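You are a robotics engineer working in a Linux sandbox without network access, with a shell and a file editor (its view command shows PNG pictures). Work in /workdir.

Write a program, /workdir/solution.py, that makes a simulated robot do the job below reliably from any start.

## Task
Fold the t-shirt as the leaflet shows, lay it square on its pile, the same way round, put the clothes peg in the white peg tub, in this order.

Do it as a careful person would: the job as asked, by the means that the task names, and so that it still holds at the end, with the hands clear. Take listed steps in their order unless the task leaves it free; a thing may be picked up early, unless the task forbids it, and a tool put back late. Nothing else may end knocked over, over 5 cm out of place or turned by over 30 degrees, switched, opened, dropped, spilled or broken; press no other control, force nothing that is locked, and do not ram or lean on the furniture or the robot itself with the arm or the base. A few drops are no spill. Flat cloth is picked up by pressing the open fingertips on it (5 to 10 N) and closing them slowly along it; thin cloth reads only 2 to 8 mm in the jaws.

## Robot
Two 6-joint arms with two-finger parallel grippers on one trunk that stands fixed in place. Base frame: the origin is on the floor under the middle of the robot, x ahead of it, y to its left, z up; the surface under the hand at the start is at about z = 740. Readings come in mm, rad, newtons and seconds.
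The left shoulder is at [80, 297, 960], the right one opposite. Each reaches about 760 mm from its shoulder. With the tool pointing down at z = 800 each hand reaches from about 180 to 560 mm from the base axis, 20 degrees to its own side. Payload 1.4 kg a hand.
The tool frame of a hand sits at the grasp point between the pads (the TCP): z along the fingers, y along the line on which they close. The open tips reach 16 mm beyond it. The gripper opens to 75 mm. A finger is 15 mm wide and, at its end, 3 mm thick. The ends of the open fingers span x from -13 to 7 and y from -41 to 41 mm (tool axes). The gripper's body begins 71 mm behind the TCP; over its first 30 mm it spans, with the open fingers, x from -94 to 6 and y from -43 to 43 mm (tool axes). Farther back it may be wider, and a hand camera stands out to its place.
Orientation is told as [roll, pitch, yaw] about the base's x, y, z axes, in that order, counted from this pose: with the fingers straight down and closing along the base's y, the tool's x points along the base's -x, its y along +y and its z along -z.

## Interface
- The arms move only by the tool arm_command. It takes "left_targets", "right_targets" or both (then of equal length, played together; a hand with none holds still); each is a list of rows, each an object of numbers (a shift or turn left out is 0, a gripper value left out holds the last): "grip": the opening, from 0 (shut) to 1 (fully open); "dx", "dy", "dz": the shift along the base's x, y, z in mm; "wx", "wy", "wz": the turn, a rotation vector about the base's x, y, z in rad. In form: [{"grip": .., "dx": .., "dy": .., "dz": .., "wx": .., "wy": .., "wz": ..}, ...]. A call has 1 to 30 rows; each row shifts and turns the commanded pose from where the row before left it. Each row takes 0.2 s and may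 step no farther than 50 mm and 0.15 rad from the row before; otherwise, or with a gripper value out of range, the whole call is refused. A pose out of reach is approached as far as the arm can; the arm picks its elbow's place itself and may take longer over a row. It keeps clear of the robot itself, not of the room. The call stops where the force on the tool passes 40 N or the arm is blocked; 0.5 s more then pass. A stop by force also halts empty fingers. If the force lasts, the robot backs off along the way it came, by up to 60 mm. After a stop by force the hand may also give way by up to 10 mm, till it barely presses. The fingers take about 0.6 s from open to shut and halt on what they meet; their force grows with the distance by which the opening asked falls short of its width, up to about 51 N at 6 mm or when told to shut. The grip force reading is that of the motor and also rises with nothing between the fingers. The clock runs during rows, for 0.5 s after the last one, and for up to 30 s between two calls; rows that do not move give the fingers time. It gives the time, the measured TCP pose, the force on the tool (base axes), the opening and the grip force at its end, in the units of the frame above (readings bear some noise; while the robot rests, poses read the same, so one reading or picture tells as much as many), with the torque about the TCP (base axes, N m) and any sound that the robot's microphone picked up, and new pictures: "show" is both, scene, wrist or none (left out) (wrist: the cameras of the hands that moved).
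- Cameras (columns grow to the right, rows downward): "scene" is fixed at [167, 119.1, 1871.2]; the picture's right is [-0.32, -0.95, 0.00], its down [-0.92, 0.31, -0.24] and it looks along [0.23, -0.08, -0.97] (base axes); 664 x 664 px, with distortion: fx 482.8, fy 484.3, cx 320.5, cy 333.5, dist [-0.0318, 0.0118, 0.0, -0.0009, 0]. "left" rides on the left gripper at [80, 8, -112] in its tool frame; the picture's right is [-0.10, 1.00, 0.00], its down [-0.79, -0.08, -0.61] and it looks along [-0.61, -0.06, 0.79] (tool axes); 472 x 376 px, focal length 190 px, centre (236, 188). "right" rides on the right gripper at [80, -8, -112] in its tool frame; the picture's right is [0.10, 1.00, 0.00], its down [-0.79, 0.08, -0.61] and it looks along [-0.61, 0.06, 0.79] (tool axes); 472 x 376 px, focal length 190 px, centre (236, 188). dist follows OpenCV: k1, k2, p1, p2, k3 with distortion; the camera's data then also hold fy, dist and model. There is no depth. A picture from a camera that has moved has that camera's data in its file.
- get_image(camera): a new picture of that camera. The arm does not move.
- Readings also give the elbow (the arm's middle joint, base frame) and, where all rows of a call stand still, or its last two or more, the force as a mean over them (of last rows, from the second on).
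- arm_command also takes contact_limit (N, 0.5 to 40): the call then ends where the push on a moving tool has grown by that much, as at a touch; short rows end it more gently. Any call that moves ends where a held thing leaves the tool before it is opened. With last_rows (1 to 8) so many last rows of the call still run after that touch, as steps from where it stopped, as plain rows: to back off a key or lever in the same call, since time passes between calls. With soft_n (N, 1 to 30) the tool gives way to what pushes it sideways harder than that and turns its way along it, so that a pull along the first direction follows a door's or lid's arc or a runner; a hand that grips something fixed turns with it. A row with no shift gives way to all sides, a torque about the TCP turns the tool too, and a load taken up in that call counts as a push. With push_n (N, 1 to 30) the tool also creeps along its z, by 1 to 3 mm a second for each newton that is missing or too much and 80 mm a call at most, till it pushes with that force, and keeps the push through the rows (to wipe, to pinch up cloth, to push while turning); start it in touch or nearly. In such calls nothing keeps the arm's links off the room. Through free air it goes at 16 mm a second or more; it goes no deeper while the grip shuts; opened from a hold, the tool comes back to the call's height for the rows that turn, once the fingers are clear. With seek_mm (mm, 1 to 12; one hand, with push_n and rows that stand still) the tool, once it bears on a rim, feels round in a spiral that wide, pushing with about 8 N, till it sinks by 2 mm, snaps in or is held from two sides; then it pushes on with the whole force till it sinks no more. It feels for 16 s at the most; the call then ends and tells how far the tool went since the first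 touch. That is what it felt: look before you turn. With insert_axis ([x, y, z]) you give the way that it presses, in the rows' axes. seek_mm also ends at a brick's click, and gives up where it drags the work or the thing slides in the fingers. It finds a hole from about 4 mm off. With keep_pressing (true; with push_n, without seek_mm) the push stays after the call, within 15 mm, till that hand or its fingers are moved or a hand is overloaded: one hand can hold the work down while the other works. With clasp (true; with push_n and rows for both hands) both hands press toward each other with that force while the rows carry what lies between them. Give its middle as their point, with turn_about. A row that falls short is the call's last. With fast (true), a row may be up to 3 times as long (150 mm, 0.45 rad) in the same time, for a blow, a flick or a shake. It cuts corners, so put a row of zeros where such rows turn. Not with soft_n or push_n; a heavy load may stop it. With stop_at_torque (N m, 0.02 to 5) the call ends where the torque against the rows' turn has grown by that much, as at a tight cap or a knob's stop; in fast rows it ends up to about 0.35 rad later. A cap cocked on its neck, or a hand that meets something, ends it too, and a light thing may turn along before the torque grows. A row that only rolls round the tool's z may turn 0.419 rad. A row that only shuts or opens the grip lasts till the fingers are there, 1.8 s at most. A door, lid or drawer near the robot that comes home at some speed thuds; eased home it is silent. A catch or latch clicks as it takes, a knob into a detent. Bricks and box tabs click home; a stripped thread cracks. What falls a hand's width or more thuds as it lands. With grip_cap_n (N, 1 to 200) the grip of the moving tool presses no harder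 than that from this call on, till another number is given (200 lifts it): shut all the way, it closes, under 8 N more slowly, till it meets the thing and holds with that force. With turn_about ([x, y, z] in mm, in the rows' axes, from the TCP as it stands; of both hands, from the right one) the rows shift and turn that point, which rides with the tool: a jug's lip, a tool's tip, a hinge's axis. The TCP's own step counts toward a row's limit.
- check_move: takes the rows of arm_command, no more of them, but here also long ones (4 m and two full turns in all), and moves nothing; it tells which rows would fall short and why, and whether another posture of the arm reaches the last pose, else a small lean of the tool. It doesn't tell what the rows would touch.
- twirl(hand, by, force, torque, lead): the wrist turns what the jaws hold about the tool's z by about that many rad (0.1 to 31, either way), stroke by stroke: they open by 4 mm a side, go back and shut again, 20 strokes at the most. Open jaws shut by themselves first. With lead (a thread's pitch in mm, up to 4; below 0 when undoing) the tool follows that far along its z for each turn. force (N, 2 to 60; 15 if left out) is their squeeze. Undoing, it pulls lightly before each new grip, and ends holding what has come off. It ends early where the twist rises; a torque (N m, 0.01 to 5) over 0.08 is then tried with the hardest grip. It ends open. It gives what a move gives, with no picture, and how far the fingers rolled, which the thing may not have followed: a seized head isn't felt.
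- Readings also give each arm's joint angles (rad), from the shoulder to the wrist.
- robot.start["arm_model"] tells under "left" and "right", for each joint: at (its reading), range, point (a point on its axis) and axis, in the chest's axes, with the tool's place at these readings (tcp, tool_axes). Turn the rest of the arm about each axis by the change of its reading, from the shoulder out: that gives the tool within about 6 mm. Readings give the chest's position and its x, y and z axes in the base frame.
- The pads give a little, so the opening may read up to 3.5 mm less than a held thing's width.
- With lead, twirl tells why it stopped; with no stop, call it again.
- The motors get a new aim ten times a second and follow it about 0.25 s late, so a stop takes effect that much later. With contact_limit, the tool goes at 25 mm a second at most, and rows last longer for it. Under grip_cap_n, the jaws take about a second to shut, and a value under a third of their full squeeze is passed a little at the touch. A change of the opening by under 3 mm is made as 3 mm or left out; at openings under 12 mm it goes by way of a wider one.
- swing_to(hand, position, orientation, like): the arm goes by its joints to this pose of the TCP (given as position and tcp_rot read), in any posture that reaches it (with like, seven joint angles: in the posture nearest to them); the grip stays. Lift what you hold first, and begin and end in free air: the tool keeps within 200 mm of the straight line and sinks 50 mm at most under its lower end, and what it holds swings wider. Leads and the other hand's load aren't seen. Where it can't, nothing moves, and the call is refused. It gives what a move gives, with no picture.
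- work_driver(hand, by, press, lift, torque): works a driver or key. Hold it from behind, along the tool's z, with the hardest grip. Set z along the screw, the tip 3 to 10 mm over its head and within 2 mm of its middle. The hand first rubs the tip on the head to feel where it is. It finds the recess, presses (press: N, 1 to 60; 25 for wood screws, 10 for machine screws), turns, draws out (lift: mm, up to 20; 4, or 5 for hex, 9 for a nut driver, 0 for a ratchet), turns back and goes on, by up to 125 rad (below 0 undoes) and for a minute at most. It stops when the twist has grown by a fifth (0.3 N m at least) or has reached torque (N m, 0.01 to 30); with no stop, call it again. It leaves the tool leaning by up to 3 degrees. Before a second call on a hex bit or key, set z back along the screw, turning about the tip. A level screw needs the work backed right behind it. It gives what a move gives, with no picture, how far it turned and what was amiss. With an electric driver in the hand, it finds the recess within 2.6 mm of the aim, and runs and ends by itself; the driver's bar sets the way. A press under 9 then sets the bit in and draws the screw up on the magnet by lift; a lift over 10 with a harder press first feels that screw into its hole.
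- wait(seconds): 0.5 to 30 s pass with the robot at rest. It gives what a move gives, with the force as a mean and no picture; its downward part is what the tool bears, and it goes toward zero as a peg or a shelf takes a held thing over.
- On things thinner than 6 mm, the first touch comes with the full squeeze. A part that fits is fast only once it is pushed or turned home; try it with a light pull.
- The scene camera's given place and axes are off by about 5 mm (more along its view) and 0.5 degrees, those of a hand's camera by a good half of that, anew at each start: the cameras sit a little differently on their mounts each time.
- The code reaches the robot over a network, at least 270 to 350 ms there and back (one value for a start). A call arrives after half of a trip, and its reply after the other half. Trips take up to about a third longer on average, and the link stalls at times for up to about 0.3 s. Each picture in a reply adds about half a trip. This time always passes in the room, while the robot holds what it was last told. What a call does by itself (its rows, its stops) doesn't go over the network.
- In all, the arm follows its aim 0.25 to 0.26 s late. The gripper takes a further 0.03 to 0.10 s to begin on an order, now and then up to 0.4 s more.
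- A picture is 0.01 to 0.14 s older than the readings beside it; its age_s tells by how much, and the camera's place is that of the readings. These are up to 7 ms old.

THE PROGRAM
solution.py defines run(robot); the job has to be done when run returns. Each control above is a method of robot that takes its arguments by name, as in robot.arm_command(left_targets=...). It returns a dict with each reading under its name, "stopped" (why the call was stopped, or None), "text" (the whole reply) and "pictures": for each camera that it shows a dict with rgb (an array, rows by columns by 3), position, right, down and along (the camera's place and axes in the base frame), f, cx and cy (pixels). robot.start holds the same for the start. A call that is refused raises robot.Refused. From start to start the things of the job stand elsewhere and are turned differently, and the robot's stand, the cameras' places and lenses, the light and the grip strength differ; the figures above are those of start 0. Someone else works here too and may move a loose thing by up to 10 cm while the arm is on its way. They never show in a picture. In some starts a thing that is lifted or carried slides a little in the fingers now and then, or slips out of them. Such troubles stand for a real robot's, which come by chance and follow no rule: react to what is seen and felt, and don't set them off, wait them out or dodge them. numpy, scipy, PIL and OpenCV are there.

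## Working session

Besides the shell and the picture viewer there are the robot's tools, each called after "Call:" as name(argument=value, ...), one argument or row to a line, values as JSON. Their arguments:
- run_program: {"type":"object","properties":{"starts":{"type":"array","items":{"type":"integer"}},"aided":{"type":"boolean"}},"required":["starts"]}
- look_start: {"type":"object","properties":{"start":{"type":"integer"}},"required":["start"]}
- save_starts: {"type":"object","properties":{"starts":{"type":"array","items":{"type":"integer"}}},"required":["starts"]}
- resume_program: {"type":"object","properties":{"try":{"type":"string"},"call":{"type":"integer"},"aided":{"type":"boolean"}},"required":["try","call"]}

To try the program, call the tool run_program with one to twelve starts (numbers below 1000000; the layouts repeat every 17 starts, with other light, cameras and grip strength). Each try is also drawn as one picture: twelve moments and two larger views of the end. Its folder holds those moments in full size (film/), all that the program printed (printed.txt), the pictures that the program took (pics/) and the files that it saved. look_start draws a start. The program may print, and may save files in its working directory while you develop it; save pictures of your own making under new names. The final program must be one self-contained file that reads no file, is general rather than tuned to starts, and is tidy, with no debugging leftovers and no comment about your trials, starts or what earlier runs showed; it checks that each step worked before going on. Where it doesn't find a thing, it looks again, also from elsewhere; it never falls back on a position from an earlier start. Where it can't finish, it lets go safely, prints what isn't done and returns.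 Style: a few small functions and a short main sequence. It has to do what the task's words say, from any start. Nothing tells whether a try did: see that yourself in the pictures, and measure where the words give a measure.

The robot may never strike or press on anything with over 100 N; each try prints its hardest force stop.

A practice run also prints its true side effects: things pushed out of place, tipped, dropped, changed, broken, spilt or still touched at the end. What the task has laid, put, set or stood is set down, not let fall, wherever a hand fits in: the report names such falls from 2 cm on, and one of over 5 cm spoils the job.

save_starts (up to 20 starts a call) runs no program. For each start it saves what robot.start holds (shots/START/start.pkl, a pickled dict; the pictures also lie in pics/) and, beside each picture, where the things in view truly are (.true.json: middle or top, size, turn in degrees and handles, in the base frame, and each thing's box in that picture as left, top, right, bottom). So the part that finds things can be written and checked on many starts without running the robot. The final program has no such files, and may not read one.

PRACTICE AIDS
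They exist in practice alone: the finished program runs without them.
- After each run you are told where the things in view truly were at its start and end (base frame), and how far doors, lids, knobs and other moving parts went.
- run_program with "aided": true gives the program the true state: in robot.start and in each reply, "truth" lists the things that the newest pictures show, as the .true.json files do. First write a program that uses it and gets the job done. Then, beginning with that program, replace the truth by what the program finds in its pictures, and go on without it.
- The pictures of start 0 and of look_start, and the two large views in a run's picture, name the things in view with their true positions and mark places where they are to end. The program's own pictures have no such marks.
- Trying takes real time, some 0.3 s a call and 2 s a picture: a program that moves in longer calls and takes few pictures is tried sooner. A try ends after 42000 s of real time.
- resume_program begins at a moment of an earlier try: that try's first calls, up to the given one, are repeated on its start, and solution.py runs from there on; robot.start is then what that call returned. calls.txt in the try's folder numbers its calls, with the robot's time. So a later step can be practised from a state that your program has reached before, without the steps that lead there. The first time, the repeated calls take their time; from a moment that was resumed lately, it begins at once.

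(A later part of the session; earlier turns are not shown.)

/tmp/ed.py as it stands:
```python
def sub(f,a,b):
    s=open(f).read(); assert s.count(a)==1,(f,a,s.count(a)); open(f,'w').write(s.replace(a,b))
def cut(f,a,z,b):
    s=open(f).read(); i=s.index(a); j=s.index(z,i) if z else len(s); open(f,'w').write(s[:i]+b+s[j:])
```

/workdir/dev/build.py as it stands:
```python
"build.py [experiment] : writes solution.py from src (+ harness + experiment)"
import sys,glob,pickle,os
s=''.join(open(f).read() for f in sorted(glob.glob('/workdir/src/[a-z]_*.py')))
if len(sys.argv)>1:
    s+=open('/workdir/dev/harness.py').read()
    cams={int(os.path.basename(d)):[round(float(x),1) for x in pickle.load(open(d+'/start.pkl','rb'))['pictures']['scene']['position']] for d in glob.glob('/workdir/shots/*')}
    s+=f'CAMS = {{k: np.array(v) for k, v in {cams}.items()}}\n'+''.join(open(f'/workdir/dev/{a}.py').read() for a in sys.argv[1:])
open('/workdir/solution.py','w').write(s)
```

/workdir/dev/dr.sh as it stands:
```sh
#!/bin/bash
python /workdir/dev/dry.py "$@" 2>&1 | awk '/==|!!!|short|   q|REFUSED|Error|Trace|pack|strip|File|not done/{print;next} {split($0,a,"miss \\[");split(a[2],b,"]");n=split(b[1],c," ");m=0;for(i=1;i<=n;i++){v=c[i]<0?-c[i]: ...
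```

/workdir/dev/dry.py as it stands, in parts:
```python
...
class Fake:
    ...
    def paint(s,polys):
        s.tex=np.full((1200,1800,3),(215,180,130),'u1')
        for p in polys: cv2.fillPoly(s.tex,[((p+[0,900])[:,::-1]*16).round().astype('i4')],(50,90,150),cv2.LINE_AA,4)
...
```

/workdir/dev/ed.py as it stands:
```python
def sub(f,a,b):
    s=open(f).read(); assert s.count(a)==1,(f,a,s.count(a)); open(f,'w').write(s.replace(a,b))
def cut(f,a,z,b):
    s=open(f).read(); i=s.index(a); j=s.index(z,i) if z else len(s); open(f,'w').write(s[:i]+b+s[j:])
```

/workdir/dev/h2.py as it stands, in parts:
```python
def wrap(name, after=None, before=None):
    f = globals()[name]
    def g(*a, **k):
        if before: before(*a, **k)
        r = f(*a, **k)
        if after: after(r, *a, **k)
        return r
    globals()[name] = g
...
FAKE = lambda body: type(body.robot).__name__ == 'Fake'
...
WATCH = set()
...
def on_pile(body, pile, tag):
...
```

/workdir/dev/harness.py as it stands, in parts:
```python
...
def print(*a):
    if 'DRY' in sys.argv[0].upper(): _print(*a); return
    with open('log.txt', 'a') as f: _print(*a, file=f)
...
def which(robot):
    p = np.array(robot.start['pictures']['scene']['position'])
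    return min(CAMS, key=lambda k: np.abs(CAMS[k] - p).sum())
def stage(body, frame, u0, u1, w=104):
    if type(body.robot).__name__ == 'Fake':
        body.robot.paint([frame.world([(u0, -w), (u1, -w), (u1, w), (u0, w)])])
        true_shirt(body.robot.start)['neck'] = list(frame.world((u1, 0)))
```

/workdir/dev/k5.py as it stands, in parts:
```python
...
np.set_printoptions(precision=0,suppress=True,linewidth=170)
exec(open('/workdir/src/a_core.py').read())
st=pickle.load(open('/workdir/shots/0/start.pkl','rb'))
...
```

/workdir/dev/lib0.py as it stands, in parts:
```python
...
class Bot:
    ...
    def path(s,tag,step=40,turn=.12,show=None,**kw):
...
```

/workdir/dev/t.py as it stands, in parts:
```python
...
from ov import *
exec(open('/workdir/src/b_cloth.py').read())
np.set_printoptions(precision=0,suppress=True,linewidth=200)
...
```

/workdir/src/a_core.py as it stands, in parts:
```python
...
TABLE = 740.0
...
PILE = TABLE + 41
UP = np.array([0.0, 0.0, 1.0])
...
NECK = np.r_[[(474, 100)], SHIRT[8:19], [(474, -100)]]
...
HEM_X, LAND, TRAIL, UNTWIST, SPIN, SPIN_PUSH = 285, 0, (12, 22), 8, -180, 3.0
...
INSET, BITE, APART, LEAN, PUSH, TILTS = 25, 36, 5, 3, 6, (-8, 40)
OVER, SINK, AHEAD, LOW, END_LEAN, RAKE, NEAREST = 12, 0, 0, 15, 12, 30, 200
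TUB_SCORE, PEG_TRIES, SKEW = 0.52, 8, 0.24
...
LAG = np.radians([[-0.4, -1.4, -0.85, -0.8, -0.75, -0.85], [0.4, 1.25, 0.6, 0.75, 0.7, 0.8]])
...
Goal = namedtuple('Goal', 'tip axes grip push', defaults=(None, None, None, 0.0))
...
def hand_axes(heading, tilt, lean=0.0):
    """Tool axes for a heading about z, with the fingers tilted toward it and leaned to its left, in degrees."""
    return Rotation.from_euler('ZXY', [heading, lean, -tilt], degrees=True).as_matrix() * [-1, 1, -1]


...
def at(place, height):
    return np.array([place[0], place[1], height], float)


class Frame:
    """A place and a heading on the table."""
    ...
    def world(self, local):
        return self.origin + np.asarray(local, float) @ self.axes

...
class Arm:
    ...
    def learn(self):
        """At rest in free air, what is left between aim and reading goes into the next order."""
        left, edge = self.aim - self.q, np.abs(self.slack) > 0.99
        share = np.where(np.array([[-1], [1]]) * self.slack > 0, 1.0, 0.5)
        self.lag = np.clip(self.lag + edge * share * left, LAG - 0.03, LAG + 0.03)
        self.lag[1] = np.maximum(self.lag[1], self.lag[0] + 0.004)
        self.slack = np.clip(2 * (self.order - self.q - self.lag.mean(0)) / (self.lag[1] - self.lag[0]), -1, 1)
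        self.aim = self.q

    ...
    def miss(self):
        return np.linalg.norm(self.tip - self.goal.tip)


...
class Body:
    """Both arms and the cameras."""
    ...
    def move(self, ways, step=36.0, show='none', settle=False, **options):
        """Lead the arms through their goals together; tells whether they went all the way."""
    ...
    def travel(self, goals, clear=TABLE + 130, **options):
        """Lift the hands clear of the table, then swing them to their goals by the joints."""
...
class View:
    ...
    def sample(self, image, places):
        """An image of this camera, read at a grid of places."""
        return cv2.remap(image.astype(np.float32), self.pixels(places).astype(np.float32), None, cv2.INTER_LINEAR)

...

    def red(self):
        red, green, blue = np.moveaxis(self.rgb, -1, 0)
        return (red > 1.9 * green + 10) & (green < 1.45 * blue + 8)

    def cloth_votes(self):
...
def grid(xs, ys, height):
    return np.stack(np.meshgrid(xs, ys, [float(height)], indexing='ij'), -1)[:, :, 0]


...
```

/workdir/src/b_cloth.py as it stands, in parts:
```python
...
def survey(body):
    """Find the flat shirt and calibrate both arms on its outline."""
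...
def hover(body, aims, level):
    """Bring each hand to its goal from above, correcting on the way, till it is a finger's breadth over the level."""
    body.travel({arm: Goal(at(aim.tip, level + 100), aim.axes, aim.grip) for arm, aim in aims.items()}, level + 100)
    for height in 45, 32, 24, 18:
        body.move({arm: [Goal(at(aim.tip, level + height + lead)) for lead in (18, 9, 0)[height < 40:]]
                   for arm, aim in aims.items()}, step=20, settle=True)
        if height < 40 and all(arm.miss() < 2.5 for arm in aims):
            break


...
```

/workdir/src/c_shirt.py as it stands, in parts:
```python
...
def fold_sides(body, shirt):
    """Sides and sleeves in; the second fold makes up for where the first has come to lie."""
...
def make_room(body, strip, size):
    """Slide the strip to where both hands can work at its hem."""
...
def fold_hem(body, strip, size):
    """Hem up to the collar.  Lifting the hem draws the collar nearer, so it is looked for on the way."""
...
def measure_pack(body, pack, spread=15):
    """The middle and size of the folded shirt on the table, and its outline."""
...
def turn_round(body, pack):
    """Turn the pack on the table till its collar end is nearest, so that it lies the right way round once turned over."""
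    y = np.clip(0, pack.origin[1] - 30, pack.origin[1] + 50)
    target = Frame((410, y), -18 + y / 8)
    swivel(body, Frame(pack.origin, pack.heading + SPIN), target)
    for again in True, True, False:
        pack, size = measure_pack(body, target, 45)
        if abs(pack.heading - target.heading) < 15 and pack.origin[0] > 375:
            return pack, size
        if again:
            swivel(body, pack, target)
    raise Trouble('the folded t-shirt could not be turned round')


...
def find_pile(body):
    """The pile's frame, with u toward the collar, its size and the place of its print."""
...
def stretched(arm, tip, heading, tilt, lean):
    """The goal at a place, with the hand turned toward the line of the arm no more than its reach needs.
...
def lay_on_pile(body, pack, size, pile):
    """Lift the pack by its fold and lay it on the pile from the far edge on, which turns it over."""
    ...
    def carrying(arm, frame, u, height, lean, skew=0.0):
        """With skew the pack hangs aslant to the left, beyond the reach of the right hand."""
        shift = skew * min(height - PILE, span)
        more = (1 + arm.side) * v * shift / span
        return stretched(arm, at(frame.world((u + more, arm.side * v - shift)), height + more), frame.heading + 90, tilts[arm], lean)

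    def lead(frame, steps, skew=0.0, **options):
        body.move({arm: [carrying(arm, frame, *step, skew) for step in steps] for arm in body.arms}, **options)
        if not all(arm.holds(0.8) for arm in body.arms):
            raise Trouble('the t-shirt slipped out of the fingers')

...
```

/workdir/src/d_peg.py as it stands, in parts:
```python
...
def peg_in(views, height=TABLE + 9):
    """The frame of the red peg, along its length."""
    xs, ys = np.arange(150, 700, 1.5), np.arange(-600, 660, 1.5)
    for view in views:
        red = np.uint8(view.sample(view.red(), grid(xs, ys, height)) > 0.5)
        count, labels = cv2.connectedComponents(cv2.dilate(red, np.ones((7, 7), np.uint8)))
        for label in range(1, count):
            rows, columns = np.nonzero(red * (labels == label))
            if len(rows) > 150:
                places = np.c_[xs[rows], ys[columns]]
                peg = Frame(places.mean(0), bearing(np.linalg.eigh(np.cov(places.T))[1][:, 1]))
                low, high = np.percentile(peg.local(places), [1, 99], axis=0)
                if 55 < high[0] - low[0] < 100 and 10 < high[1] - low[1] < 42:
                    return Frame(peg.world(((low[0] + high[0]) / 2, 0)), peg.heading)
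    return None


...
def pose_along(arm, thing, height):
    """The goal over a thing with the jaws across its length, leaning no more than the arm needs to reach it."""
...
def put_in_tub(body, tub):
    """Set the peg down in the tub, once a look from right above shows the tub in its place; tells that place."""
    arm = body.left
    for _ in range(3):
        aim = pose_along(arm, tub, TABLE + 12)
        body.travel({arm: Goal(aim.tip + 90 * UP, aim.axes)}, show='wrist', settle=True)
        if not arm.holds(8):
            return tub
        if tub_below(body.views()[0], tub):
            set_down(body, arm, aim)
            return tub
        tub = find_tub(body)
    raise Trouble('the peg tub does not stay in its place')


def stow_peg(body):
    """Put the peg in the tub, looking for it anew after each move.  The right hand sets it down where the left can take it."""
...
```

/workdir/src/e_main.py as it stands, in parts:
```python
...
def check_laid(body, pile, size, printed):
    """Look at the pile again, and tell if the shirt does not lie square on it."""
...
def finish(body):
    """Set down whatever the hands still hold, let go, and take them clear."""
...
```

```bash
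cd /workdir; python - <<'E'
import sys;sys.path.insert(0,'dev')
from ed import *
sub('src/a_core.py','''    def red(self):
        red, green, blue = np.moveaxis(self.rgb, -1, 0)
        return (red > 1.9 * green + 10) & (green < 1.45 * blue + 8)
''','''    def fiery(self):
        return self.rgb[..., 0] > 1.9 * self.rgb[..., 1] + 10

    def red(self):
        return self.fiery() & (self.rgb[..., 1] < 1.45 * self.rgb[..., 2] + 8)
''')
sub('src/d_peg.py','''        red = np.uint8(view.sample(view.red(), grid(xs, ys, height)) > 0.5)
''','''        red, fiery = (np.uint8(view.sample(mask, grid(xs, ys, height)) > 0.5) for mask in (view.red(), view.fiery()))
''')
sub('src/d_peg.py',"if len(rows) > 150:","if len(rows) > max(150, 0.77 * fiery[labels == label].sum()):")
sub('src/d_peg.py','"""The frame of the red peg, along its length."""','"""The frame of the peg, along its length: a slim red patch that is not part of an orange one."""')
sub('src/d_peg.py',"pose_along(arm, tub, TABLE + 12)","pose_along(arm, tub, TABLE + 8)")
sub('src/a_core.py','''        left, edge = self.aim - self.q, np.abs(self.slack) > 0.99
''','''        if self.miss() > 25:                               # more than friction: the robot holds another order
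            self.lag, self.order, self.aim = LAG, self.q + self.lead(), self.q
        left, edge = self.aim - self.q, np.abs(self.slack) > 0.99
''')
sub('src/b_cloth.py',"[Goal(at(aim.tip, level + height + lead)) for lead","[Goal(at(aim.tip, level + height + lead), aim.axes) for lead")
sub('src/c_shirt.py',"""        return stretched(arm, at(frame.world((u + more, arm.side * v - shift)), height + more), frame.heading + 90, tilts[arm], lean)
""","""        heading = frame.heading if frame is pack or arm is body.left else max(frame.heading, 0)
        return stretched(arm, at(frame.world((u + more, arm.side * v - shift)), height + more), heading + 90, tilts[arm], lean)
""")
sub('src/a_core.py',"12, 0, 0, 15, 12, 30, 200","12, 0, 3, 15, 12, 30, 204")
E
sed -n '/^def lay_on_pile/,$p' src/c_shirt.py
cat > dev/x7.py <<'E'
VAR = {0: dict(),
       1: dict(BITE=30, LEAN=6, OVER=22, RAKE=40),
       2: dict(BITE=42, LEAN=0, OVER=12, SINK=0.06),
       4: dict(BITE=44, LEAN=4, OVER=4, RAKE=40, LAND=8),
       5: dict(BITE=30, LEAN=2, OVER=20, SINK=0.06, APART=9),
       7: dict(BITE=36, LEAN=6, OVER=12, RAKE=0, TILTS=(-8, 30), LAND=-6),
       8: dict(BITE=36, LEAN=0, OVER=20, LOW=10, END_LEAN=0, PUSH=8),
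       9: dict(BITE=26, LEAN=3, OVER=12, SINK=0.1, INSET=32),
       14: dict(BITE=36, LEAN=3, OVER=8, INSET=20),
       12: dict(BITE=38, LEAN=3, OVER=4, SINK=0.06, LOW=22, APART=1, RAKE=45, PUSH=4.5),
       3: dict(OVER=4, INSET=20),
       6: dict(OVER=8, SINK=0.05)}
def pat(body, pile):
    for u, v in (-88, -25), (-88, 25):
        aim = Goal(at(pile.world((u, v)), PILE + 12), hand_axes(pile.heading, -10), 1.0)
        body.travel({body.left: Goal(aim.tip + 70 * UP, aim.axes, 1.0)}, PILE + 80)
        body.move({body.left: [aim, Goal(push=4), Goal(push=7), Goal(push=7)]}, step=20, show='wrist')
def run(robot):
    n = which(robot); globals().update(VAR.get(n, {})); print('variant', n, VAR.get(n))
    global PEG_TRIES
    PEG_TRIES = 5
    body = Body(robot); shirt = survey(body)
    if FAKE(body):
        wrap('measure_strip', before=lambda b, s, *a: stage(b, s, -242, 242))
        wrap('measure_pack', before=lambda b, s, *a: stage(b, s, -118, 118))
    try:
        strip, size = fold_sides(body, shirt)
        strip, size = make_room(body, strip, size)
        if FAKE(body): body.robot.paint([Frame(strip.world((-242 - 188, 0)), 0).world(np.r_[NECK, [(250, -100), (250, 100)]])])
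        WATCH.update({'pinch_end'})
        pack = fold_hem(body, strip, size)
        pack, size = measure_pack(body, pack)
        pack, size = turn_round(body, pack)
        pile, pile_size, printed = find_pile(body)
        WATCH.update({'pinch_end', 'pinch', 'lead', 'let_go'})
        lay_on_pile(body, pack, size, pile)
        WATCH.clear()
        if FAKE(body): body.robot.paint([])
        try: check_laid(body, pile, pile_size, printed)
        except Trouble as t: print('not done', t)
        on_pile(body, pile, 'laid')
    except Trouble as t:
        print('not done', t); finish(body)
    try: stow_peg(body)
    except Trouble as t: print('not done', t)
    finish(body)
E
python dev/build.py h2 x7; (dev/dr.sh 3 12 2 > /tmp/d1 &  dev/dr.sh 6 1 7 > /tmp/d2; wait); cat /tmp/d1 /tmp/d2 | grep -v 'q peg'
```

```text
def lay_on_pile(body, pack, size, pile):
    """Lift the pack by its fold and lay it on the pile from the far edge on, which turns it over."""
    tilts, v = dict(zip(body.arms, TILTS)), size[1] / 2 - INSET
    fold = Frame(pack.world((size[0] / 2, 0)), pack.heading + 180)
    bites = pinch_end(body, fold, {arm: (-arm.side * v, -90, tilts[arm]) for arm in body.arms}, BITE, LEAN, 24, PUSH, 2.4)
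    bite, v = np.mean(list(bites.values())), v + APART
    span, far = size[0] - bite, size[0] / 2 + AHEAD

    def carrying(arm, frame, u, height, lean, skew=0.0):
        """With skew the pack hangs aslant to the left, beyond the reach of the right hand."""
        shift = skew * min(height - PILE, span)
        more = (1 + arm.side) * v * shift / span
        heading = frame.heading if frame is pack or arm is body.left else max(frame.heading, 0)
        return stretched(arm, at(frame.world((u + more, arm.side * v - shift)), height + more), heading + 90, tilts[arm], lean)

    def lead(frame, steps, skew=0.0, **options):
        body.move({arm: [carrying(arm, frame, *step, skew) for step in steps] for arm in body.arms}, **options)
        if not all(arm.holds(0.8) for arm in body.arms):
            raise Trouble('the t-shirt slipped out of the fingers')

    top = PILE + span + 42
    skew = next((skew for skew in np.arange(0, SKEW, 0.02)
                 if body.right.reaches(*carrying(body.right, pile, far + OVER, top - 15, -35, skew)[:2], 0.58)), SKEW)
    way = (8, TABLE + 50, 0), (40, TABLE + 130, -5), (85, TABLE + 205, -20), (95, top, -35)
    lead(pack, [(span - size[0] / 2 - back, height, lean) for back, height, lean in way], step=36)
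    lead(pile, [(far + OVER, top, -35), (far + OVER, top, -35)], skew, step=36)
    way = (0, 1.07 - SINK), (0.12, 0.95 - SINK), (0.43, 0.72 - SINK), (0.7, 0.48 - SINK / 2), (0.89, 0.26)
    lead(pile, [(far + OVER - back * (span + OVER), PILE + up * span, back * (END_LEAN + 35) - 35) for back, up in way], skew, step=30, settle=True)
    for back, height in (7, LOW + 14), (0, LOW):
        lead(pile, [(far - span + back, PILE + height, END_LEAN)], step=12, settle=True)
    room = min(arm.goal.tip[0] for arm in body.arms) - NEAREST
    let_go(body, {arm: -pile.axes[0] for arm in body.arms}, np.clip(room - 13, 0, RAKE), 26)
== start 3
   strip [461.9  85.5] 0.0 [481.9 209.3]
   strip [525.4  13. ] 0.0 [483.1 209.3]
   pack [462.   17.6] 0.4 [234.7 209.4]
 59 swivel    t=171.9 T=171 l tip [455.4  20.1 737.1] miss [ -6.6   2.5 -10.9] F [0, 0, 0] w 75.0 0 
   pack [404.8   3.9] -17.9 [228.4 209.2]
== time 324.50000000000006
== start 12
   strip [ 412.4 -118.6] 0.0 [481.6 209.4]
   strip [ 524.8 -132.9] 0.0 [483.7 209.4]
   pack [ 457.2 -131.5] 0.2 [225.4 209.4]
172 swivel    t=169.7 T=209 r tip [ 451.8 -135.   739.7] miss [-5.5 -3.6 -8.3] F [0, 0, 0] w 75.0 0 
   pack [405.9 -79.8] -28.2 [231.5 207.9]
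180 travel    t=199.5 T=211 l tip [503.6  -7.  891.7] miss [-11.8   7.6   1.7] F [0, 0, 0] w 75.0 0 
== time 322.3
== start 2
   strip [412.3 -18.9] 0.0 [481.2 209.4]
   strip [524.8 -33.2] 0.1 [482.8 209.2]
   pack [461.7 -32.6] 0.1 [235.1 209.4]
285 swivel    t=168.7 T=244 r tip [456.6 -37.3 737.7] miss [ -5.2  -4.7 -10.3] F [0, 0, 0] w 75.0 0 
   pack [405.2   1.5] -17.9 [227.3 209.1]
== time 314.80000000000007
== start 6
   strip [412.4  81.3] 0.0 [481.2 209.4]
   strip [525.   10.8] -0.0 [482.3 209.2]
   pack [457.2  12.1] 0.1 [224.9 209.4]
 59 swivel    t=170.7 T=171 l tip [450.7  15.1 737.3] miss [ -6.5   3.  -10.7] F [0, 0, 0] w 75.0 0 
   pack [404.9   1.8] -18.0 [228.3 209.1]
== time 321.90000000000015
== start 1
   strip [413.  -68.5] 0.0 [480.9 209.4]
   strip [524.5 -82.7] 0.0 [482.8 209.4]
   pack [458.2 -81.5] 0.1 [225.  209.4]
172 swivel    t=169.3 T=208 r tip [452.7 -85.7 738.8] miss [-5.4 -4.1 -9.2] F [0, 0, 0] w 75.0 0 
   pack [405.8 -29.6] -21.8 [230.3 208.8]
181 travel    t=200.0 T=211 l tip [514.4  16.1 858.9] miss [-19.9  11.7   4.9] F [0, 0, 0] w 43.0 0 
182 hover     t=202.1 T=211 l tip [507.3  20.3 809.3] miss [-27.   16.   10.3] F [0, 0, 0] w 43.0 0 
183 hover     t=203.8 T=211 l tip [505.8  21.1 797.9] miss [-28.5  16.7  11.9] F [0, 0, 0] w 43.0 0 
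184 hover     t=205.5 T=211 l tip [505.   21.9 790.2] miss [-29.3  17.5  12.2] F [0, 0, 0] w 43.0 0 
== time 322.7
== start 7
   strip [ 412.5 -117.5] 0.0 [481.6 209.2]
   strip [ 524.8 -131.3] 0.0 [483.6 209.4]
   pack [ 457.3 -129.1] 0.3 [225.4 209.4]
287 swivel    t=169.5 T=245 r tip [ 451.9 -133.   739.6] miss [-5.4 -3.9 -8.4] F [0, 0, 0] w 75.0 0 
   pack [405.9 -76.9] -27.9 [231.7 207.8]
295 travel    t=198.5 T=247 l tip [501.   -9.6 891.4] miss [-11.    7.5   1.4] F [0, 0, 0] w 75.0 0 
== time 325.49999999999994
```

```bash
cd /workdir; python - <<'E'
import sys;sys.path.insert(0,'dev')
from ed import *
sub('src/c_shirt.py',"""    y = np.clip(0, pack.origin[1] - 30, pack.origin[1] + 50)
    target = Frame((410, y), -18 + y / 8)
""","""    y = min(15, pack.origin[1] + 90)
    target = Frame((365, y), -19 + y / 8)
""")
sub('src/c_shirt.py',"abs(pack.heading - target.heading) < 15 and pack.origin[0] > 375:","abs(pack.heading - target.heading) < 15 and np.linalg.norm(pack.origin - target.origin) < 45:")
E
python dev/build.py h2 x7; (dev/dr.sh 12 4 > /tmp/d1 &  dev/dr.sh 1 7 > /tmp/d2; wait); cat /tmp/d1 /tmp/d2 | grep -vE 'q peg|strip|swivel'
```

```text
== start 12
   pack [ 457.2 -131.5] 0.2 [225.4 209.4]
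   pack [362.1 -40. ] -24.2 [228.7 208.9]
== time 315.9000000000001
== start 4
   pack [462.7 -40.9] -0.1 [234.1 209.4]
   pack [361.9  14.4] -17.1 [226.6 209.1]
== time 317.4000000000001
== start 1
   pack [458.2 -81.5] 0.1 [225.  209.4]
   pack [362.1   9.7] -17.9 [226.6 209.1]
== time 316.59999999999997
== start 7
   pack [ 457.3 -129.1] 0.3 [225.4 209.4]
   pack [362.1 -37.2] -23.9 [229.2 208.8]
== time 316.3
```

Call:
run_program(
  starts=[0,1,2,4,5,7,8,9,14,12,3,6],
  aided=true,
)

```text
start 0: the program ran to its end; ended at 352 s after 119 calls; force stops 0; side effects: none; picture: runs/016_start0/film.png
truly, at the start (base frame, mm): blue club t-shirt middle [434.0, 30.0, 742.0], its own corners (two of the hem, then the upper outer ends) [[174.0, -152.0, 742.0], [174.0, 212.0, 743.0], [561.0, 305.0, 743.0], [561.0, -245.0, 743.0]], the middle of its top edge [658.0, 30.0, 742.0], 100% lying open; clothes peg middle [428.0, -221.0, 748.0], turned 5.0 degrees; folded blue t-shirt middle [339.0, 411.0, 771.0], turned -88.0 degrees; folded blue t-shirt middle [350.0, 405.0, 750.0], turned -90.0 degrees; field tray middle [315.0, -397.0, 755.0], turned -90.0 degrees; peg tub middle [584.0, 408.0, 756.0], turned -105.0 degrees; landing cloth middle [547.0, -381.0, 769.0], its own corners [[525.0, -363.0, 767.0], [570.0, -483.0, 745.0], [479.0, -280.0, 766.0], [564.0, -322.0, 740.0]], 16% lying open; leaflet middle [758.0, 354.0, 873.0], turned -90.0 degrees
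truly, at the end (base frame, mm): blue club t-shirt middle [334.0, 405.0, 792.0], its own corners (two of the hem, then the upper outer ends) [[444.0, 462.0, 789.0], [444.0, 302.0, 776.0], [395.0, 430.0, 795.0], [378.0, 391.0, 787.0]], the middle of its top edge [458.0, 409.0, 782.0], 30% lying open; clothes peg middle [588.0, 411.0, 752.0], turned 75.0 degrees; white peg tub top [584.0, 408.0, 744.0], turned -105.0 degrees; field tray middle [315.0, -397.0, 755.0], turned -90.0 degrees; landing cloth middle [547.0, -381.0, 769.0], its own corners [[525.0, -363.0, 767.0], [570.0, -483.0, 745.0], [480.0, -279.0, 766.0], [564.0, -322.0, 740.0]], 15% lying open; peg tub middle [584.0, 408.0, 756.0], turned -105.0 degrees

start 1: the program ran to its end; ended at 381 s after 131 calls; force stops 0; side effects: none; picture: runs/016_start1/film.png
truly, at the start (base frame, mm): blue club t-shirt middle [434.0, -70.0, 742.0], its own corners (two of the hem, then the upper outer ends) [[174.0, -252.0, 742.0], [174.0, 112.0, 743.0], [561.0, 205.0, 743.0], [561.0, -345.0, 743.0]], the middle of its top edge [658.0, -70.0, 742.0], 100% lying open; clothes peg middle [291.0, -291.0, 748.0], turned 9.0 degrees; white peg tub top [597.0, 289.0, 744.0], turned -90.0 degrees; folded blue t-shirt middle [363.0, 326.0, 771.0], turned -76.0 degrees; folded blue t-shirt middle [377.0, 328.0, 750.0], turned -79.0 degrees; field tray middle [315.0, -497.0, 755.0], turned -90.0 degrees
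truly, at the end (base frame, mm): blue club t-shirt middle [357.0, 322.0, 791.0], its own corners (two of the hem, then the upper outer ends) [[447.0, 449.0, 786.0], [454.0, 248.0, 789.0], [419.0, 336.0, 796.0], [419.0, 321.0, 786.0]], the middle of its top edge [485.0, 351.0, 780.0], 34% lying open; clothes peg middle [584.0, 289.0, 752.0], turned -93.0 degrees; white peg tub top [596.0, 289.0, 744.0], turned -90.0 degrees; field tray middle [315.0, -497.0, 755.0], turned -90.0 degrees; landing cloth middle [547.0, -481.0, 769.0], its own corners [[525.0, -463.0, 767.0], [570.0, -583.0, 745.0], [479.0, -380.0, 766.0], [564.0, -422.0, 740.0]], 16% lying open

start 2: the program ran to its end; ended at 357 s after 125 calls; force stops 0; side effects: none; picture: runs/016_start2/film.png
truly, at the start (base frame, mm): blue club t-shirt middle [434.0, -20.0, 742.0], its own corners (two of the hem, then the upper outer ends) [[174.0, -202.0, 742.0], [174.0, 162.0, 743.0], [561.0, 255.0, 743.0], [561.0, -295.0, 743.0]], the middle of its top edge [658.0, -20.0, 742.0], 100% lying open; clothes peg middle [386.0, -232.0, 748.0], turned 17.0 degrees; white peg tub top [566.0, 408.0, 744.0], turned -66.0 degrees; field tray middle [315.0, -447.0, 755.0], turned -90.0 degrees; landing cloth middle [547.0, -431.0, 769.0], its own corners [[525.0, -413.0, 767.0], [570.0, -533.0, 745.0], [479.0, -330.0, 766.0], [564.0, -372.0, 740.0]], 16% lying open; folded blue t-shirt middle [323.0, 381.0, 771.0], turned -100.0 degrees; folded blue t-shirt middle [331.0, 365.0, 750.0], turned -102.0 degrees; peg tub middle [566.0, 408.0, 756.0], turned -66.0 degrees; leaflet middle [756.0, 326.0, 873.0], turned -88.0 degrees
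truly, at the end (base frame, mm): blue club t-shirt middle [310.0, 376.0, 794.0], its own corners (two of the hem, then the upper outer ends) [[415.0, 446.0, 790.0], [389.0, 277.0, 786.0], [367.0, 375.0, 797.0], [355.0, 334.0, 787.0]], the middle of its top edge [434.0, 357.0, 783.0], 30% lying open; clothes peg middle [557.0, 407.0, 752.0], turned -65.0 degrees; white peg tub top [564.0, 408.0, 744.0], turned -65.0 degrees; field tray middle [315.0, -447.0, 755.0], turned -90.0 degrees; folded blue t-shirt middle [331.0, 365.0, 750.0], turned -102.0 degrees; landing cloth middle [547.0, -431.0, 769.0], its own corners [[525.0, -413.0, 767.0], [570.0, -533.0, 745.0], [479.0, -330.0, 766.0], [564.0, -372.0, 740.0]], 16% lying open; peg tub middle [564.0, 408.0, 756.0], turned -65.0 degrees

start 4: the program ran to its end; ended at 369 s after 131 calls; force stops 0; side effects: none; picture: runs/016_start4/film.png
truly, at the start (base frame, mm): blue club t-shirt middle [434.0, -20.0, 742.0], its own corners (two of the hem, then the upper outer ends) [[174.0, -202.0, 742.0], [174.0, 162.0, 743.0], [561.0, 255.0, 743.0], [561.0, -295.0, 743.0]], the middle of its top edge [658.0, -20.0, 742.0], 100% lying open; clothes peg middle [379.0, -260.0, 748.0], turned 11.0 degrees; white peg tub top [591.0, 393.0, 744.0], turned -83.0 degrees; folded blue t-shirt middle [363.0, 389.0, 771.0], turned -83.0 degrees; folded blue t-shirt middle [377.0, 387.0, 750.0], turned -86.0 degrees; peg tub middle [591.0, 393.0, 756.0], turned -83.0 degrees; field tray middle [315.0, -447.0, 755.0], turned -90.0 degrees; leaflet middle [764.0, 305.0, 873.0], turned -93.0 degrees
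truly, at the end (base frame, mm): blue club t-shirt middle [334.0, 393.0, 794.0], its own corners (two of the hem, then the upper outer ends) [[417.0, 449.0, 791.0], [446.0, 354.0, 789.0], [372.0, 410.0, 800.0], [377.0, 369.0, 787.0]], the middle of its top edge [461.0, 406.0, 783.0], 29% lying open; clothes peg middle [585.0, 398.0, 752.0], turned 96.0 degrees; white peg tub top [591.0, 393.0, 744.0], turned -83.0 degrees; field tray middle [315.0, -447.0, 755.0], turned -90.0 degrees; folded blue t-shirt middle [363.0, 389.0, 771.0], turned -83.0 degrees; folded blue t-shirt middle [377.0, 387.0, 750.0], turned -86.0 degrees; landing cloth middle [547.0, -431.0, 769.0], its own corners [[525.0, -413.0, 767.0], [570.0, -533.0, 745.0], [479.0, -330.0, 766.0], [564.0, -372.0, 740.0]], 16% lying open; peg tub middle [591.0, 393.0, 756.0], turned -83.0 degrees

start 5: the program ran to its end; ended at 341 s after 117 calls; force stops 1, the hardest at 40 N; side effects: none; picture: runs/016_start5/film.png
truly, at the start (base frame, mm): blue club t-shirt middle [434.0, 30.0, 742.0], its own corners (two of the hem, then the upper outer ends) [[174.0, -152.0, 742.0], [174.0, 212.0, 743.0], [561.0, 305.0, 743.0], [561.0, -245.0, 743.0]], the middle of its top edge [658.0, 30.0, 742.0], 100% lying open; clothes peg middle [405.0, -200.0, 748.0], turned -17.0 degrees; white peg tub top [559.0, 431.0, 744.0], turned -118.0 degrees; folded blue t-shirt middle [316.0, 416.0, 771.0], turned -93.0 degrees; folded blue t-shirt middle [325.0, 405.0, 750.0], turned -95.0 degrees; peg tub middle [559.0, 431.0, 756.0], turned -118.0 degrees; field tray middle [315.0, -397.0, 755.0], turned -90.0 degrees
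truly, at the end (base frame, mm): blue club t-shirt middle [309.0, 408.0, 793.0], its own corners (two of the hem, then the upper outer ends) [[421.0, 456.0, 790.0], [402.0, 317.0, 786.0], [367.0, 442.0, 798.0], [347.0, 378.0, 788.0]], the middle of its top edge [438.0, 391.0, 777.0], 30% lying open; clothes peg middle [562.0, 438.0, 752.0], turned 64.0 degrees; white peg tub top [559.0, 431.0, 744.0], turned -118.0 degrees; field tray middle [315.0, -397.0, 755.0], turned -90.0 degrees; landing cloth middle [547.0, -381.0, 769.0], its own corners [[525.0, -363.0, 767.0], [570.0, -483.0, 745.0], [479.0, -280.0, 766.0], [564.0, -322.0, 740.0]], 16% lying open; peg tub middle [559.0, 431.0, 756.0], turned -118.0 degrees

start 7: the program ran to its end; ended at 336 s after 117 calls; force stops 0; side effects: none; picture: runs/016_start7/film.png
truly, at the start (base frame, mm): blue club t-shirt middle [434.0, -120.0, 742.0], its own corners (two of the hem, then the upper outer ends) [[174.0, -302.0, 742.0], [174.0, 62.0, 743.0], [561.0, 155.0, 743.0], [561.0, -395.0, 743.0]], the middle of its top edge [658.0, -120.0, 742.0], 100% lying open; clothes peg middle [346.0, -375.0, 748.0], turned -15.0 degrees; white peg tub top [602.0, 287.0, 744.0], turned -93.0 degrees; folded blue t-shirt middle [374.0, 308.0, 771.0], turned -89.0 degrees; folded blue t-shirt middle [383.0, 301.0, 750.0], turned -91.0 degrees; field tray middle [315.0, -547.0, 755.0], turned -90.0 degrees; landing cloth middle [547.0, -531.0, 769.0], its own corners [[525.0, -513.0, 767.0], [570.0, -633.0, 745.0], [479.0, -430.0, 766.0], [564.0, -472.0, 740.0]], 16% lying open
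truly, at the end (base frame, mm): blue club t-shirt middle [367.0, 307.0, 795.0], its own corners (two of the hem, then the upper outer ends) [[469.0, 384.0, 785.0], [450.0, 229.0, 786.0], [429.0, 325.0, 797.0], [399.0, 282.0, 789.0]], the middle of its top edge [500.0, 287.0, 777.0], 30% lying open; clothes peg middle [618.0, 296.0, 752.0], turned 86.0 degrees; white peg tub top [602.0, 287.0, 744.0], turned -93.0 degrees; field tray middle [315.0, -547.0, 755.0], turned -90.0 degrees; folded blue t-shirt middle [374.0, 308.0, 771.0], turned -89.0 degrees; folded blue t-shirt middle [383.0, 301.0, 750.0], turned -91.0 degrees; landing cloth middle [548.0, -531.0, 769.0], its own corners [[525.0, -513.0, 767.0], [570.0, -633.0, 745.0], [481.0, -427.0, 766.0], [564.0, -472.0, 740.0]], 15% lying open

start 8: the program ran to its end; ended at 341 s after 121 calls; force stops 0; side effects: none; picture: runs/016_start8/film.png
truly, at the start (base frame, mm): blue club t-shirt middle [434.0, -70.0, 742.0], its own corners (two of the hem, then the upper outer ends) [[174.0, -252.0, 742.0], [174.0, 112.0, 743.0], [561.0, 205.0, 743.0], [561.0, -345.0, 743.0]], the middle of its top edge [658.0, -70.0, 742.0], 100% lying open; clothes peg middle [333.0, -308.0, 748.0], turned 8.0 degrees; white peg tub top [597.0, 306.0, 744.0], turned -83.0 degrees; folded blue t-shirt middle [383.0, 349.0, 771.0], turned -88.0 degrees; folded blue t-shirt middle [392.0, 342.0, 750.0], turned -91.0 degrees; field tray middle [315.0, -497.0, 755.0], turned -90.0 degrees; landing cloth middle [547.0, -481.0, 769.0], its own corners [[525.0, -463.0, 767.0], [570.0, -583.0, 745.0], [479.0, -380.0, 766.0], [564.0, -422.0, 740.0]], 16% lying open; peg tub middle [597.0, 306.0, 756.0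], turned -83.0 degrees
truly, at the end (base frame, mm): blue club t-shirt middle [373.0, 344.0, 791.0], its own corners (two of the hem, then the upper outer ends) [[489.0, 435.0, 786.0], [484.0, 251.0, 787.0], [410.0, 365.0, 794.0], [417.0, 298.0, 787.0]], the middle of its top edge [500.0, 351.0, 782.0], 32% lying open; clothes peg middle [590.0, 309.0, 752.0], turned -86.0 degrees; white peg tub top [597.0, 306.0, 744.0], turned -83.0 degrees; field tray middle [315.0, -497.0, 755.0], turned -90.0 degrees; landing cloth middle [547.0, -481.0, 769.0], its own corners [[525.0, -463.0, 767.0], [570.0, -583.0, 745.0], [479.0, -380.0, 766.0], [564.0, -422.0, 740.0]], 16% lying open

start 9: the program ran to its end; ended at 370 s after 129 calls; force stops 0; side effects: none; picture: runs/016_start9/film.png
truly, at the start (base frame, mm): blue club t-shirt middle [434.0, -70.0, 742.0], its own corners (two of the hem, then the upper outer ends) [[174.0, -252.0, 742.0], [174.0, 112.0, 743.0], [561.0, 205.0, 743.0], [561.0, -345.0, 743.0]], the middle of its top edge [658.0, -70.0, 742.0], 100% lying open; clothes peg middle [323.0, -333.0, 748.0], turned -2.0 degrees; white peg tub top [588.0, 283.0, 744.0], turned -96.0 degrees; folded blue t-shirt middle [369.0, 339.0, 771.0], turned -84.0 degrees; folded blue t-shirt middle [383.0, 336.0, 750.0], turned -87.0 degrees; peg tub middle [588.0, 283.0, 756.0], turned -96.0 degrees; field tray middle [315.0, -497.0, 755.0], turned -90.0 degrees
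truly, at the end (base frame, mm): blue club t-shirt middle [359.0, 328.0, 792.0], its own corners (two of the hem, then the upper outer ends) [[452.0, 405.0, 786.0], [456.0, 237.0, 777.0], [419.0, 351.0, 808.0], [422.0, 320.0, 797.0]], the middle of its top edge [489.0, 325.0, 783.0], 32% lying open; clothes peg middle [590.0, 292.0, 752.0], turned 84.0 degrees; white peg tub top [588.0, 283.0, 744.0], turned -96.0 degrees; field tray middle [315.0, -497.0, 755.0], turned -90.0 degrees; landing cloth middle [548.0, -481.0, 769.0], its own corners [[525.0, -463.0, 767.0], [570.0, -583.0, 745.0], [481.0, -378.0, 766.0], [563.0, -422.0, 740.0]], 15% lying open

start 14: the program ran to its end; ended at 341 s after 117 calls; force stops 0; side effects: none; picture: runs/016_start14/film.png
truly, at the start (base frame, mm): blue club t-shirt middle [434.0, 80.0, 742.0], its own corners (two of the hem, then the upper outer ends) [[174.0, -102.0, 742.0], [174.0, 262.0, 743.0], [561.0, 355.0, 743.0], [561.0, -195.0, 743.0]], the middle of its top edge [658.0, 80.0, 742.0], 100% lying open; clothes peg middle [327.0, -169.0, 748.0], turned 9.0 degrees; white peg tub top [560.0, 517.0, 744.0], turned -87.0 degrees; folded blue t-shirt middle [333.0, 454.0, 771.0], turned -81.0 degrees; folded blue t-shirt middle [347.0, 455.0, 750.0], turned -84.0 degrees; field tray middle [315.0, -347.0, 755.0], turned -90.0 degrees; peg tub middle [560.0, 517.0, 756.0], turned -87.0 degrees; landing cloth middle [547.0, -331.0, 769.0], its own corners [[525.0, -313.0, 767.0], [570.0, -433.0, 745.0], [479.0, -230.0, 766.0], [564.0, -272.0, 740.0]], 16% lying open
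truly, at the end (base frame, mm): blue club t-shirt middle [329.0, 437.0, 790.0], its own corners (two of the hem, then the upper outer ends) [[433.0, 545.0, 787.0], [433.0, 357.0, 776.0], [381.0, 469.0, 792.0], [378.0, 410.0, 789.0]], the middle of its top edge [462.0, 418.0, 779.0], 31% lying open; clothes peg middle [565.0, 515.0, 752.0], turned 93.0 degrees; white peg tub top [560.0, 517.0, 744.0], turned -87.0 degrees; field tray middle [315.0, -347.0, 755.0], turned -90.0 degrees; landing cloth middle [547.0, -331.0, 769.0], its own corners [[525.0, -313.0, 767.0], [570.0, -433.0, 745.0], [479.0, -230.0, 766.0], [564.0, -272.0, 740.0]], 16% lying open; peg tub middle [560.0, 517.0, 756.0], turned -87.0 degrees

start 12: the program ran to its end; ended at 391 s after 141 calls; force stops 0; side effects: none; picture: runs/016_start12/film.png
truly, at the start (base frame, mm): blue club t-shirt middle [434.0, -120.0, 742.0], its own corners (two of the hem, then the upper outer ends) [[174.0, -302.0, 742.0], [174.0, 62.0, 743.0], [561.0, 155.0, 743.0], [561.0, -395.0, 743.0]], the middle of its top edge [658.0, -120.0, 742.0], 100% lying open; clothes peg middle [305.0, -345.0, 748.0], turned 8.0 degrees; white peg tub top [605.0, 261.0, 744.0], turned -87.0 degrees; folded blue t-shirt middle [360.0, 295.0, 771.0], turned -82.0 degrees; folded blue t-shirt middle [373.0, 295.0, 750.0], turned -84.0 degrees; field tray middle [315.0, -547.0, 755.0], turned -90.0 degrees; landing cloth middle [547.0, -531.0, 769.0], its own corners [[525.0, -513.0, 767.0], [570.0, -633.0, 745.0], [479.0, -430.0, 766.0], [564.0, -472.0, 740.0]], 16% lying open
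truly, at the end (base frame, mm): blue club t-shirt middle [347.0, 291.0, 793.0], its own corners (two of the hem, then the upper outer ends) [[443.0, 389.0, 786.0], [430.0, 205.0, 789.0], [407.0, 313.0, 800.0], [400.0, 270.0, 786.0]], the middle of its top edge [477.0, 303.0, 783.0], 32% lying open; clothes peg middle [593.0, 264.0, 752.0], turned -90.0 degrees; white peg tub top [603.0, 261.0, 744.0], turned -88.0 degrees; field tray middle [315.0, -548.0, 755.0], turned -90.0 degrees; landing cloth middle [548.0, -531.0, 769.0], its own corners [[525.0, -513.0, 767.0], [570.0, -633.0, 745.0], [481.0, -427.0, 766.0], [564.0, -472.0, 740.0]], 15% lying open

start 3: the program ran to its end; ended at 250 s after 86 calls; force stops 1, the hardest at 40 N; side effects: none; picture: runs/016_start3/film.png
truly, at the start (base frame, mm): blue club t-shirt middle [484.0, 80.0, 742.0], its own corners (two of the hem, then the upper outer ends) [[224.0, -102.0, 742.0], [224.0, 262.0, 743.0], [611.0, 355.0, 743.0], [611.0, -195.0, 743.0]], the middle of its top edge [708.0, 80.0, 742.0], 100% lying open; clothes peg middle [397.0, -182.0, 748.0], turned -24.0 degrees; white peg tub top [632.0, 454.0, 744.0], turned -82.0 degrees; folded blue t-shirt middle [375.0, 496.0, 771.0], turned -92.0 degrees; field tray middle [365.0, -347.0, 755.0], turned -90.0 degrees; folded blue t-shirt middle [384.0, 486.0, 750.0], turned -95.0 degrees; landing cloth middle [597.0, -331.0, 769.0], its own corners [[575.0, -313.0, 767.0], [620.0, -433.0, 745.0], [529.0, -230.0, 766.0], [614.0, -272.0, 740.0]], 16% lying open; peg tub middle [632.0, 454.0, 756.0], turned -82.0 degrees
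truly, at the end (base frame, mm): blue club t-shirt middle [393.0, 37.0, 751.0], its own corners (two of the hem, then the upper outer ends) [[492.0, 10.0, 746.0], [505.0, 76.0, 746.0], [422.0, -25.0, 745.0], [417.0, 76.0, 752.0]], the middle of its top edge [521.0, 34.0, 742.0], 30% lying open; clothes peg middle [397.0, -182.0, 748.0], turned -24.0 degrees; white peg tub top [632.0, 454.0, 744.0], turned -82.0 degrees; folded blue t-shirt middle [375.0, 496.0, 771.0], turned -92.0 degrees; folded blue t-shirt middle [384.0, 486.0, 750.0], turned -95.0 degrees; field tray middle [365.0, -347.0, 755.0], turned -90.0 degrees

start 6: the program ran to its end; ended at 363 s after 122 calls; force stops 0; side effects: none; picture: runs/016_start6/film.png
truly, at the start (base frame, mm): blue club t-shirt middle [434.0, 80.0, 742.0], its own corners (two of the hem, then the upper outer ends) [[174.0, -102.0, 742.0], [174.0, 262.0, 743.0], [561.0, 355.0, 743.0], [561.0, -195.0, 743.0]], the middle of its top edge [658.0, 80.0, 742.0], 100% lying open; clothes peg middle [346.0, -184.0, 748.0], turned 1.0 degrees; white peg tub top [533.0, 503.0, 744.0], turned -107.0 degrees; folded blue t-shirt middle [309.0, 500.0, 771.0], turned -88.0 degrees; folded blue t-shirt middle [319.0, 494.0, 750.0], turned -90.0 degrees; field tray middle [315.0, -347.0, 755.0], turned -90.0 degrees; peg tub middle [533.0, 503.0, 756.0], turned -107.0 degrees; landing cloth middle [547.0, -331.0, 769.0], its own corners [[525.0, -313.0, 767.0], [570.0, -433.0, 745.0], [479.0, -230.0, 766.0], [564.0, -272.0, 740.0]], 16% lying open
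truly, at the end (base frame, mm): blue club t-shirt middle [314.0, 479.0, 789.0], its own corners (two of the hem, then the upper outer ends) [[426.0, 559.0, 786.0], [411.0, 404.0, 784.0], [378.0, 499.0, 799.0], [355.0, 451.0, 787.0]], the middle of its top edge [435.0, 458.0, 763.0], 30% lying open; clothes peg middle [540.0, 504.0, 752.0], turned 72.0 degrees; white peg tub top [532.0, 504.0, 744.0], turned -107.0 degrees; folded blue t-shirt middle [300.0, 504.0, 771.0], turned -92.0 degrees; field tray middle [315.0, -347.0, 755.0], turned -90.0 degrees; peg tub middle [532.0, 504.0, 756.0], turned -107.0 degrees; landing cloth middle [548.0, -331.0, 769.0], its own corners [[525.0, -313.0, 767.0], [570.0, -433.0, 745.0], [480.0, -228.0, 766.0], [564.0, -272.0, 740.0]], 15% lying open
```

```bash
cd /workdir; for s in 0 1 2 4 5 7 8 9 14 12 3 6; do echo "== $s"; grep -E '!!|not done|Not done|on pile' runs/016_start$s/log.txt | cut -c1-230;  done; cat dev/st.py
```

```text
== 0
   on pile laid middle [-8.9 -5.2] corners [ 108.  107. -113.  101. -123. -102.   92. -127.] top 812.0 neck [118.9  -6.2] fit [-4.2 -2.3]
== 1
   on pile laid middle [-1.4 -1.5] corners [ 111.  123. -105.  107. -121. -111.  110. -124.] top 812.0 neck [131.7  -1.9] fit [0. 0.]
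== 2
   on pile laid middle [-0.8 -1.2] corners [-110.  100. -113. -108.  111. -103.  110.  107.] top 819.0 neck [118.9   1.4] fit [0. 0.]
== 4
Not done: the t-shirt lies on its pile, but not square.
   on pile laid middle [-24.    3.7] corners [  95.  109. -135.  107. -136.  -95.   80. -106.] top 817.0 neck [99.3  4.9] fit [-7.1 -2.8]
== 5
    !! stopped in row 5 (right hand): the force on the tool passed its limit at 40 N (the readings are from after the stop); the commanded pose is now the measured one
   on pile laid middle [ 3.2 -4.6] corners [-103.  107. -118. -103.  113. -111.  120.   89.] top 818.0 neck [123.1 -18.6] fit [-2.3 -4. ]
== 7
   on pile laid middle [ 1.4 -7.8] corners [-104.  103. -119.  -92.  100. -123.  128.   81.] top 816.0 neck [125.6 -23.2] fit [-7.   1.7]
== 8
   on pile laid middle [-2.2  1.1] corners [ 109.  122. -115.   97. -116. -105.  114. -109.] top 810.0 neck [125.8   5.8] fit [0. 0.]
== 9
   on pile laid middle [-0.4 -5.6] corners [ 123.   90. -102.  114. -129. -105.  106. -122.] top 818.0 neck [124.3 -20. ] fit [0. 0.]
== 14
   on pile laid middle [ -5.1 -17.7] corners [ 128.   67.  -92.  107. -132. -100.   76. -145.] top 815.0 neck [121.8 -55.7] fit [-0.5 -4.5]
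== 12
   on pile laid middle [-11.5  -8.2] corners [ 114.   94. -121.   94. -133.  -99.   94. -121.] top 813.0 neck [117.   -8.4] fit [-7.8  0.7]
== 3
    !! stopped in row 14 (right hand): the force on the tool passed its limit at 40 N (the readings are from after the stop); the commanded pose is now the measured one
not done the folded t-shirt was not found
not done the clothes peg could not be put in the tub
== 6
Not done: the t-shirt lies on its pile, but not square.
   on pile laid middle [ 20.5 -22. ] corners [ -86.   89.  -99. -121.  132. -135.  135.   79.] top 813.0 neck [136.5 -41.3] fit [  6.  -10.9]
"st.py RUN tags cols scale [starts]: top-down scene views at the parks with these tags"
import sys;sys.path.insert(0,'/workdir/dev')
from ov import *
run,tags,cols,s=sys.argv[1],sys.argv[2].split(','),int(sys.argv[3]),float(sys.argv[4]);ims=[]
for tag in tags:
  for d in dirs(run,eval(sys.argv[5]) if len(sys.argv)>5 else None):
    L=load(d);E=[e for e in L if e.get('notes',{}).get('tag')==tag]
    if not E: ims.append(np.zeros_like(ims[-1]));continue
    e=E[-1];b=body_at(d,e);v=[v for v in b.views() if v.arm is None][0];n=e['notes']
    t=[t for x in L[:L.index(e)+1] for t in x['rep'].get('truth',[]) if 'club' in t['name']][-1] if 0 else None
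    if 'pile' in n: fr,z=Frame(*n['pile']),797
    else:
        P=[x['notes']['pack'] for x in L[:[id(x) for x in L].index(id(e))+1] if 'pack' in x.get('notes',{})]
        fr,z=Frame(P[-1][0],0),752
    im=top(v,fr,(-190,190),(-170,170),s,z=z,raw=b.reply['pictures']['scene']['rgb'])
    cv2.rectangle(im,(int((170-107)*s),int((190-122)*s)),(int((170+107)*s),int((190+122)*s)),(0,0,255),1)
    cv2.putText(im,d.split('start')[-1]+' '+tag,(3,14),0,.5,(0,0,255),1);ims.append(im)
sheet(ims,cols)
```

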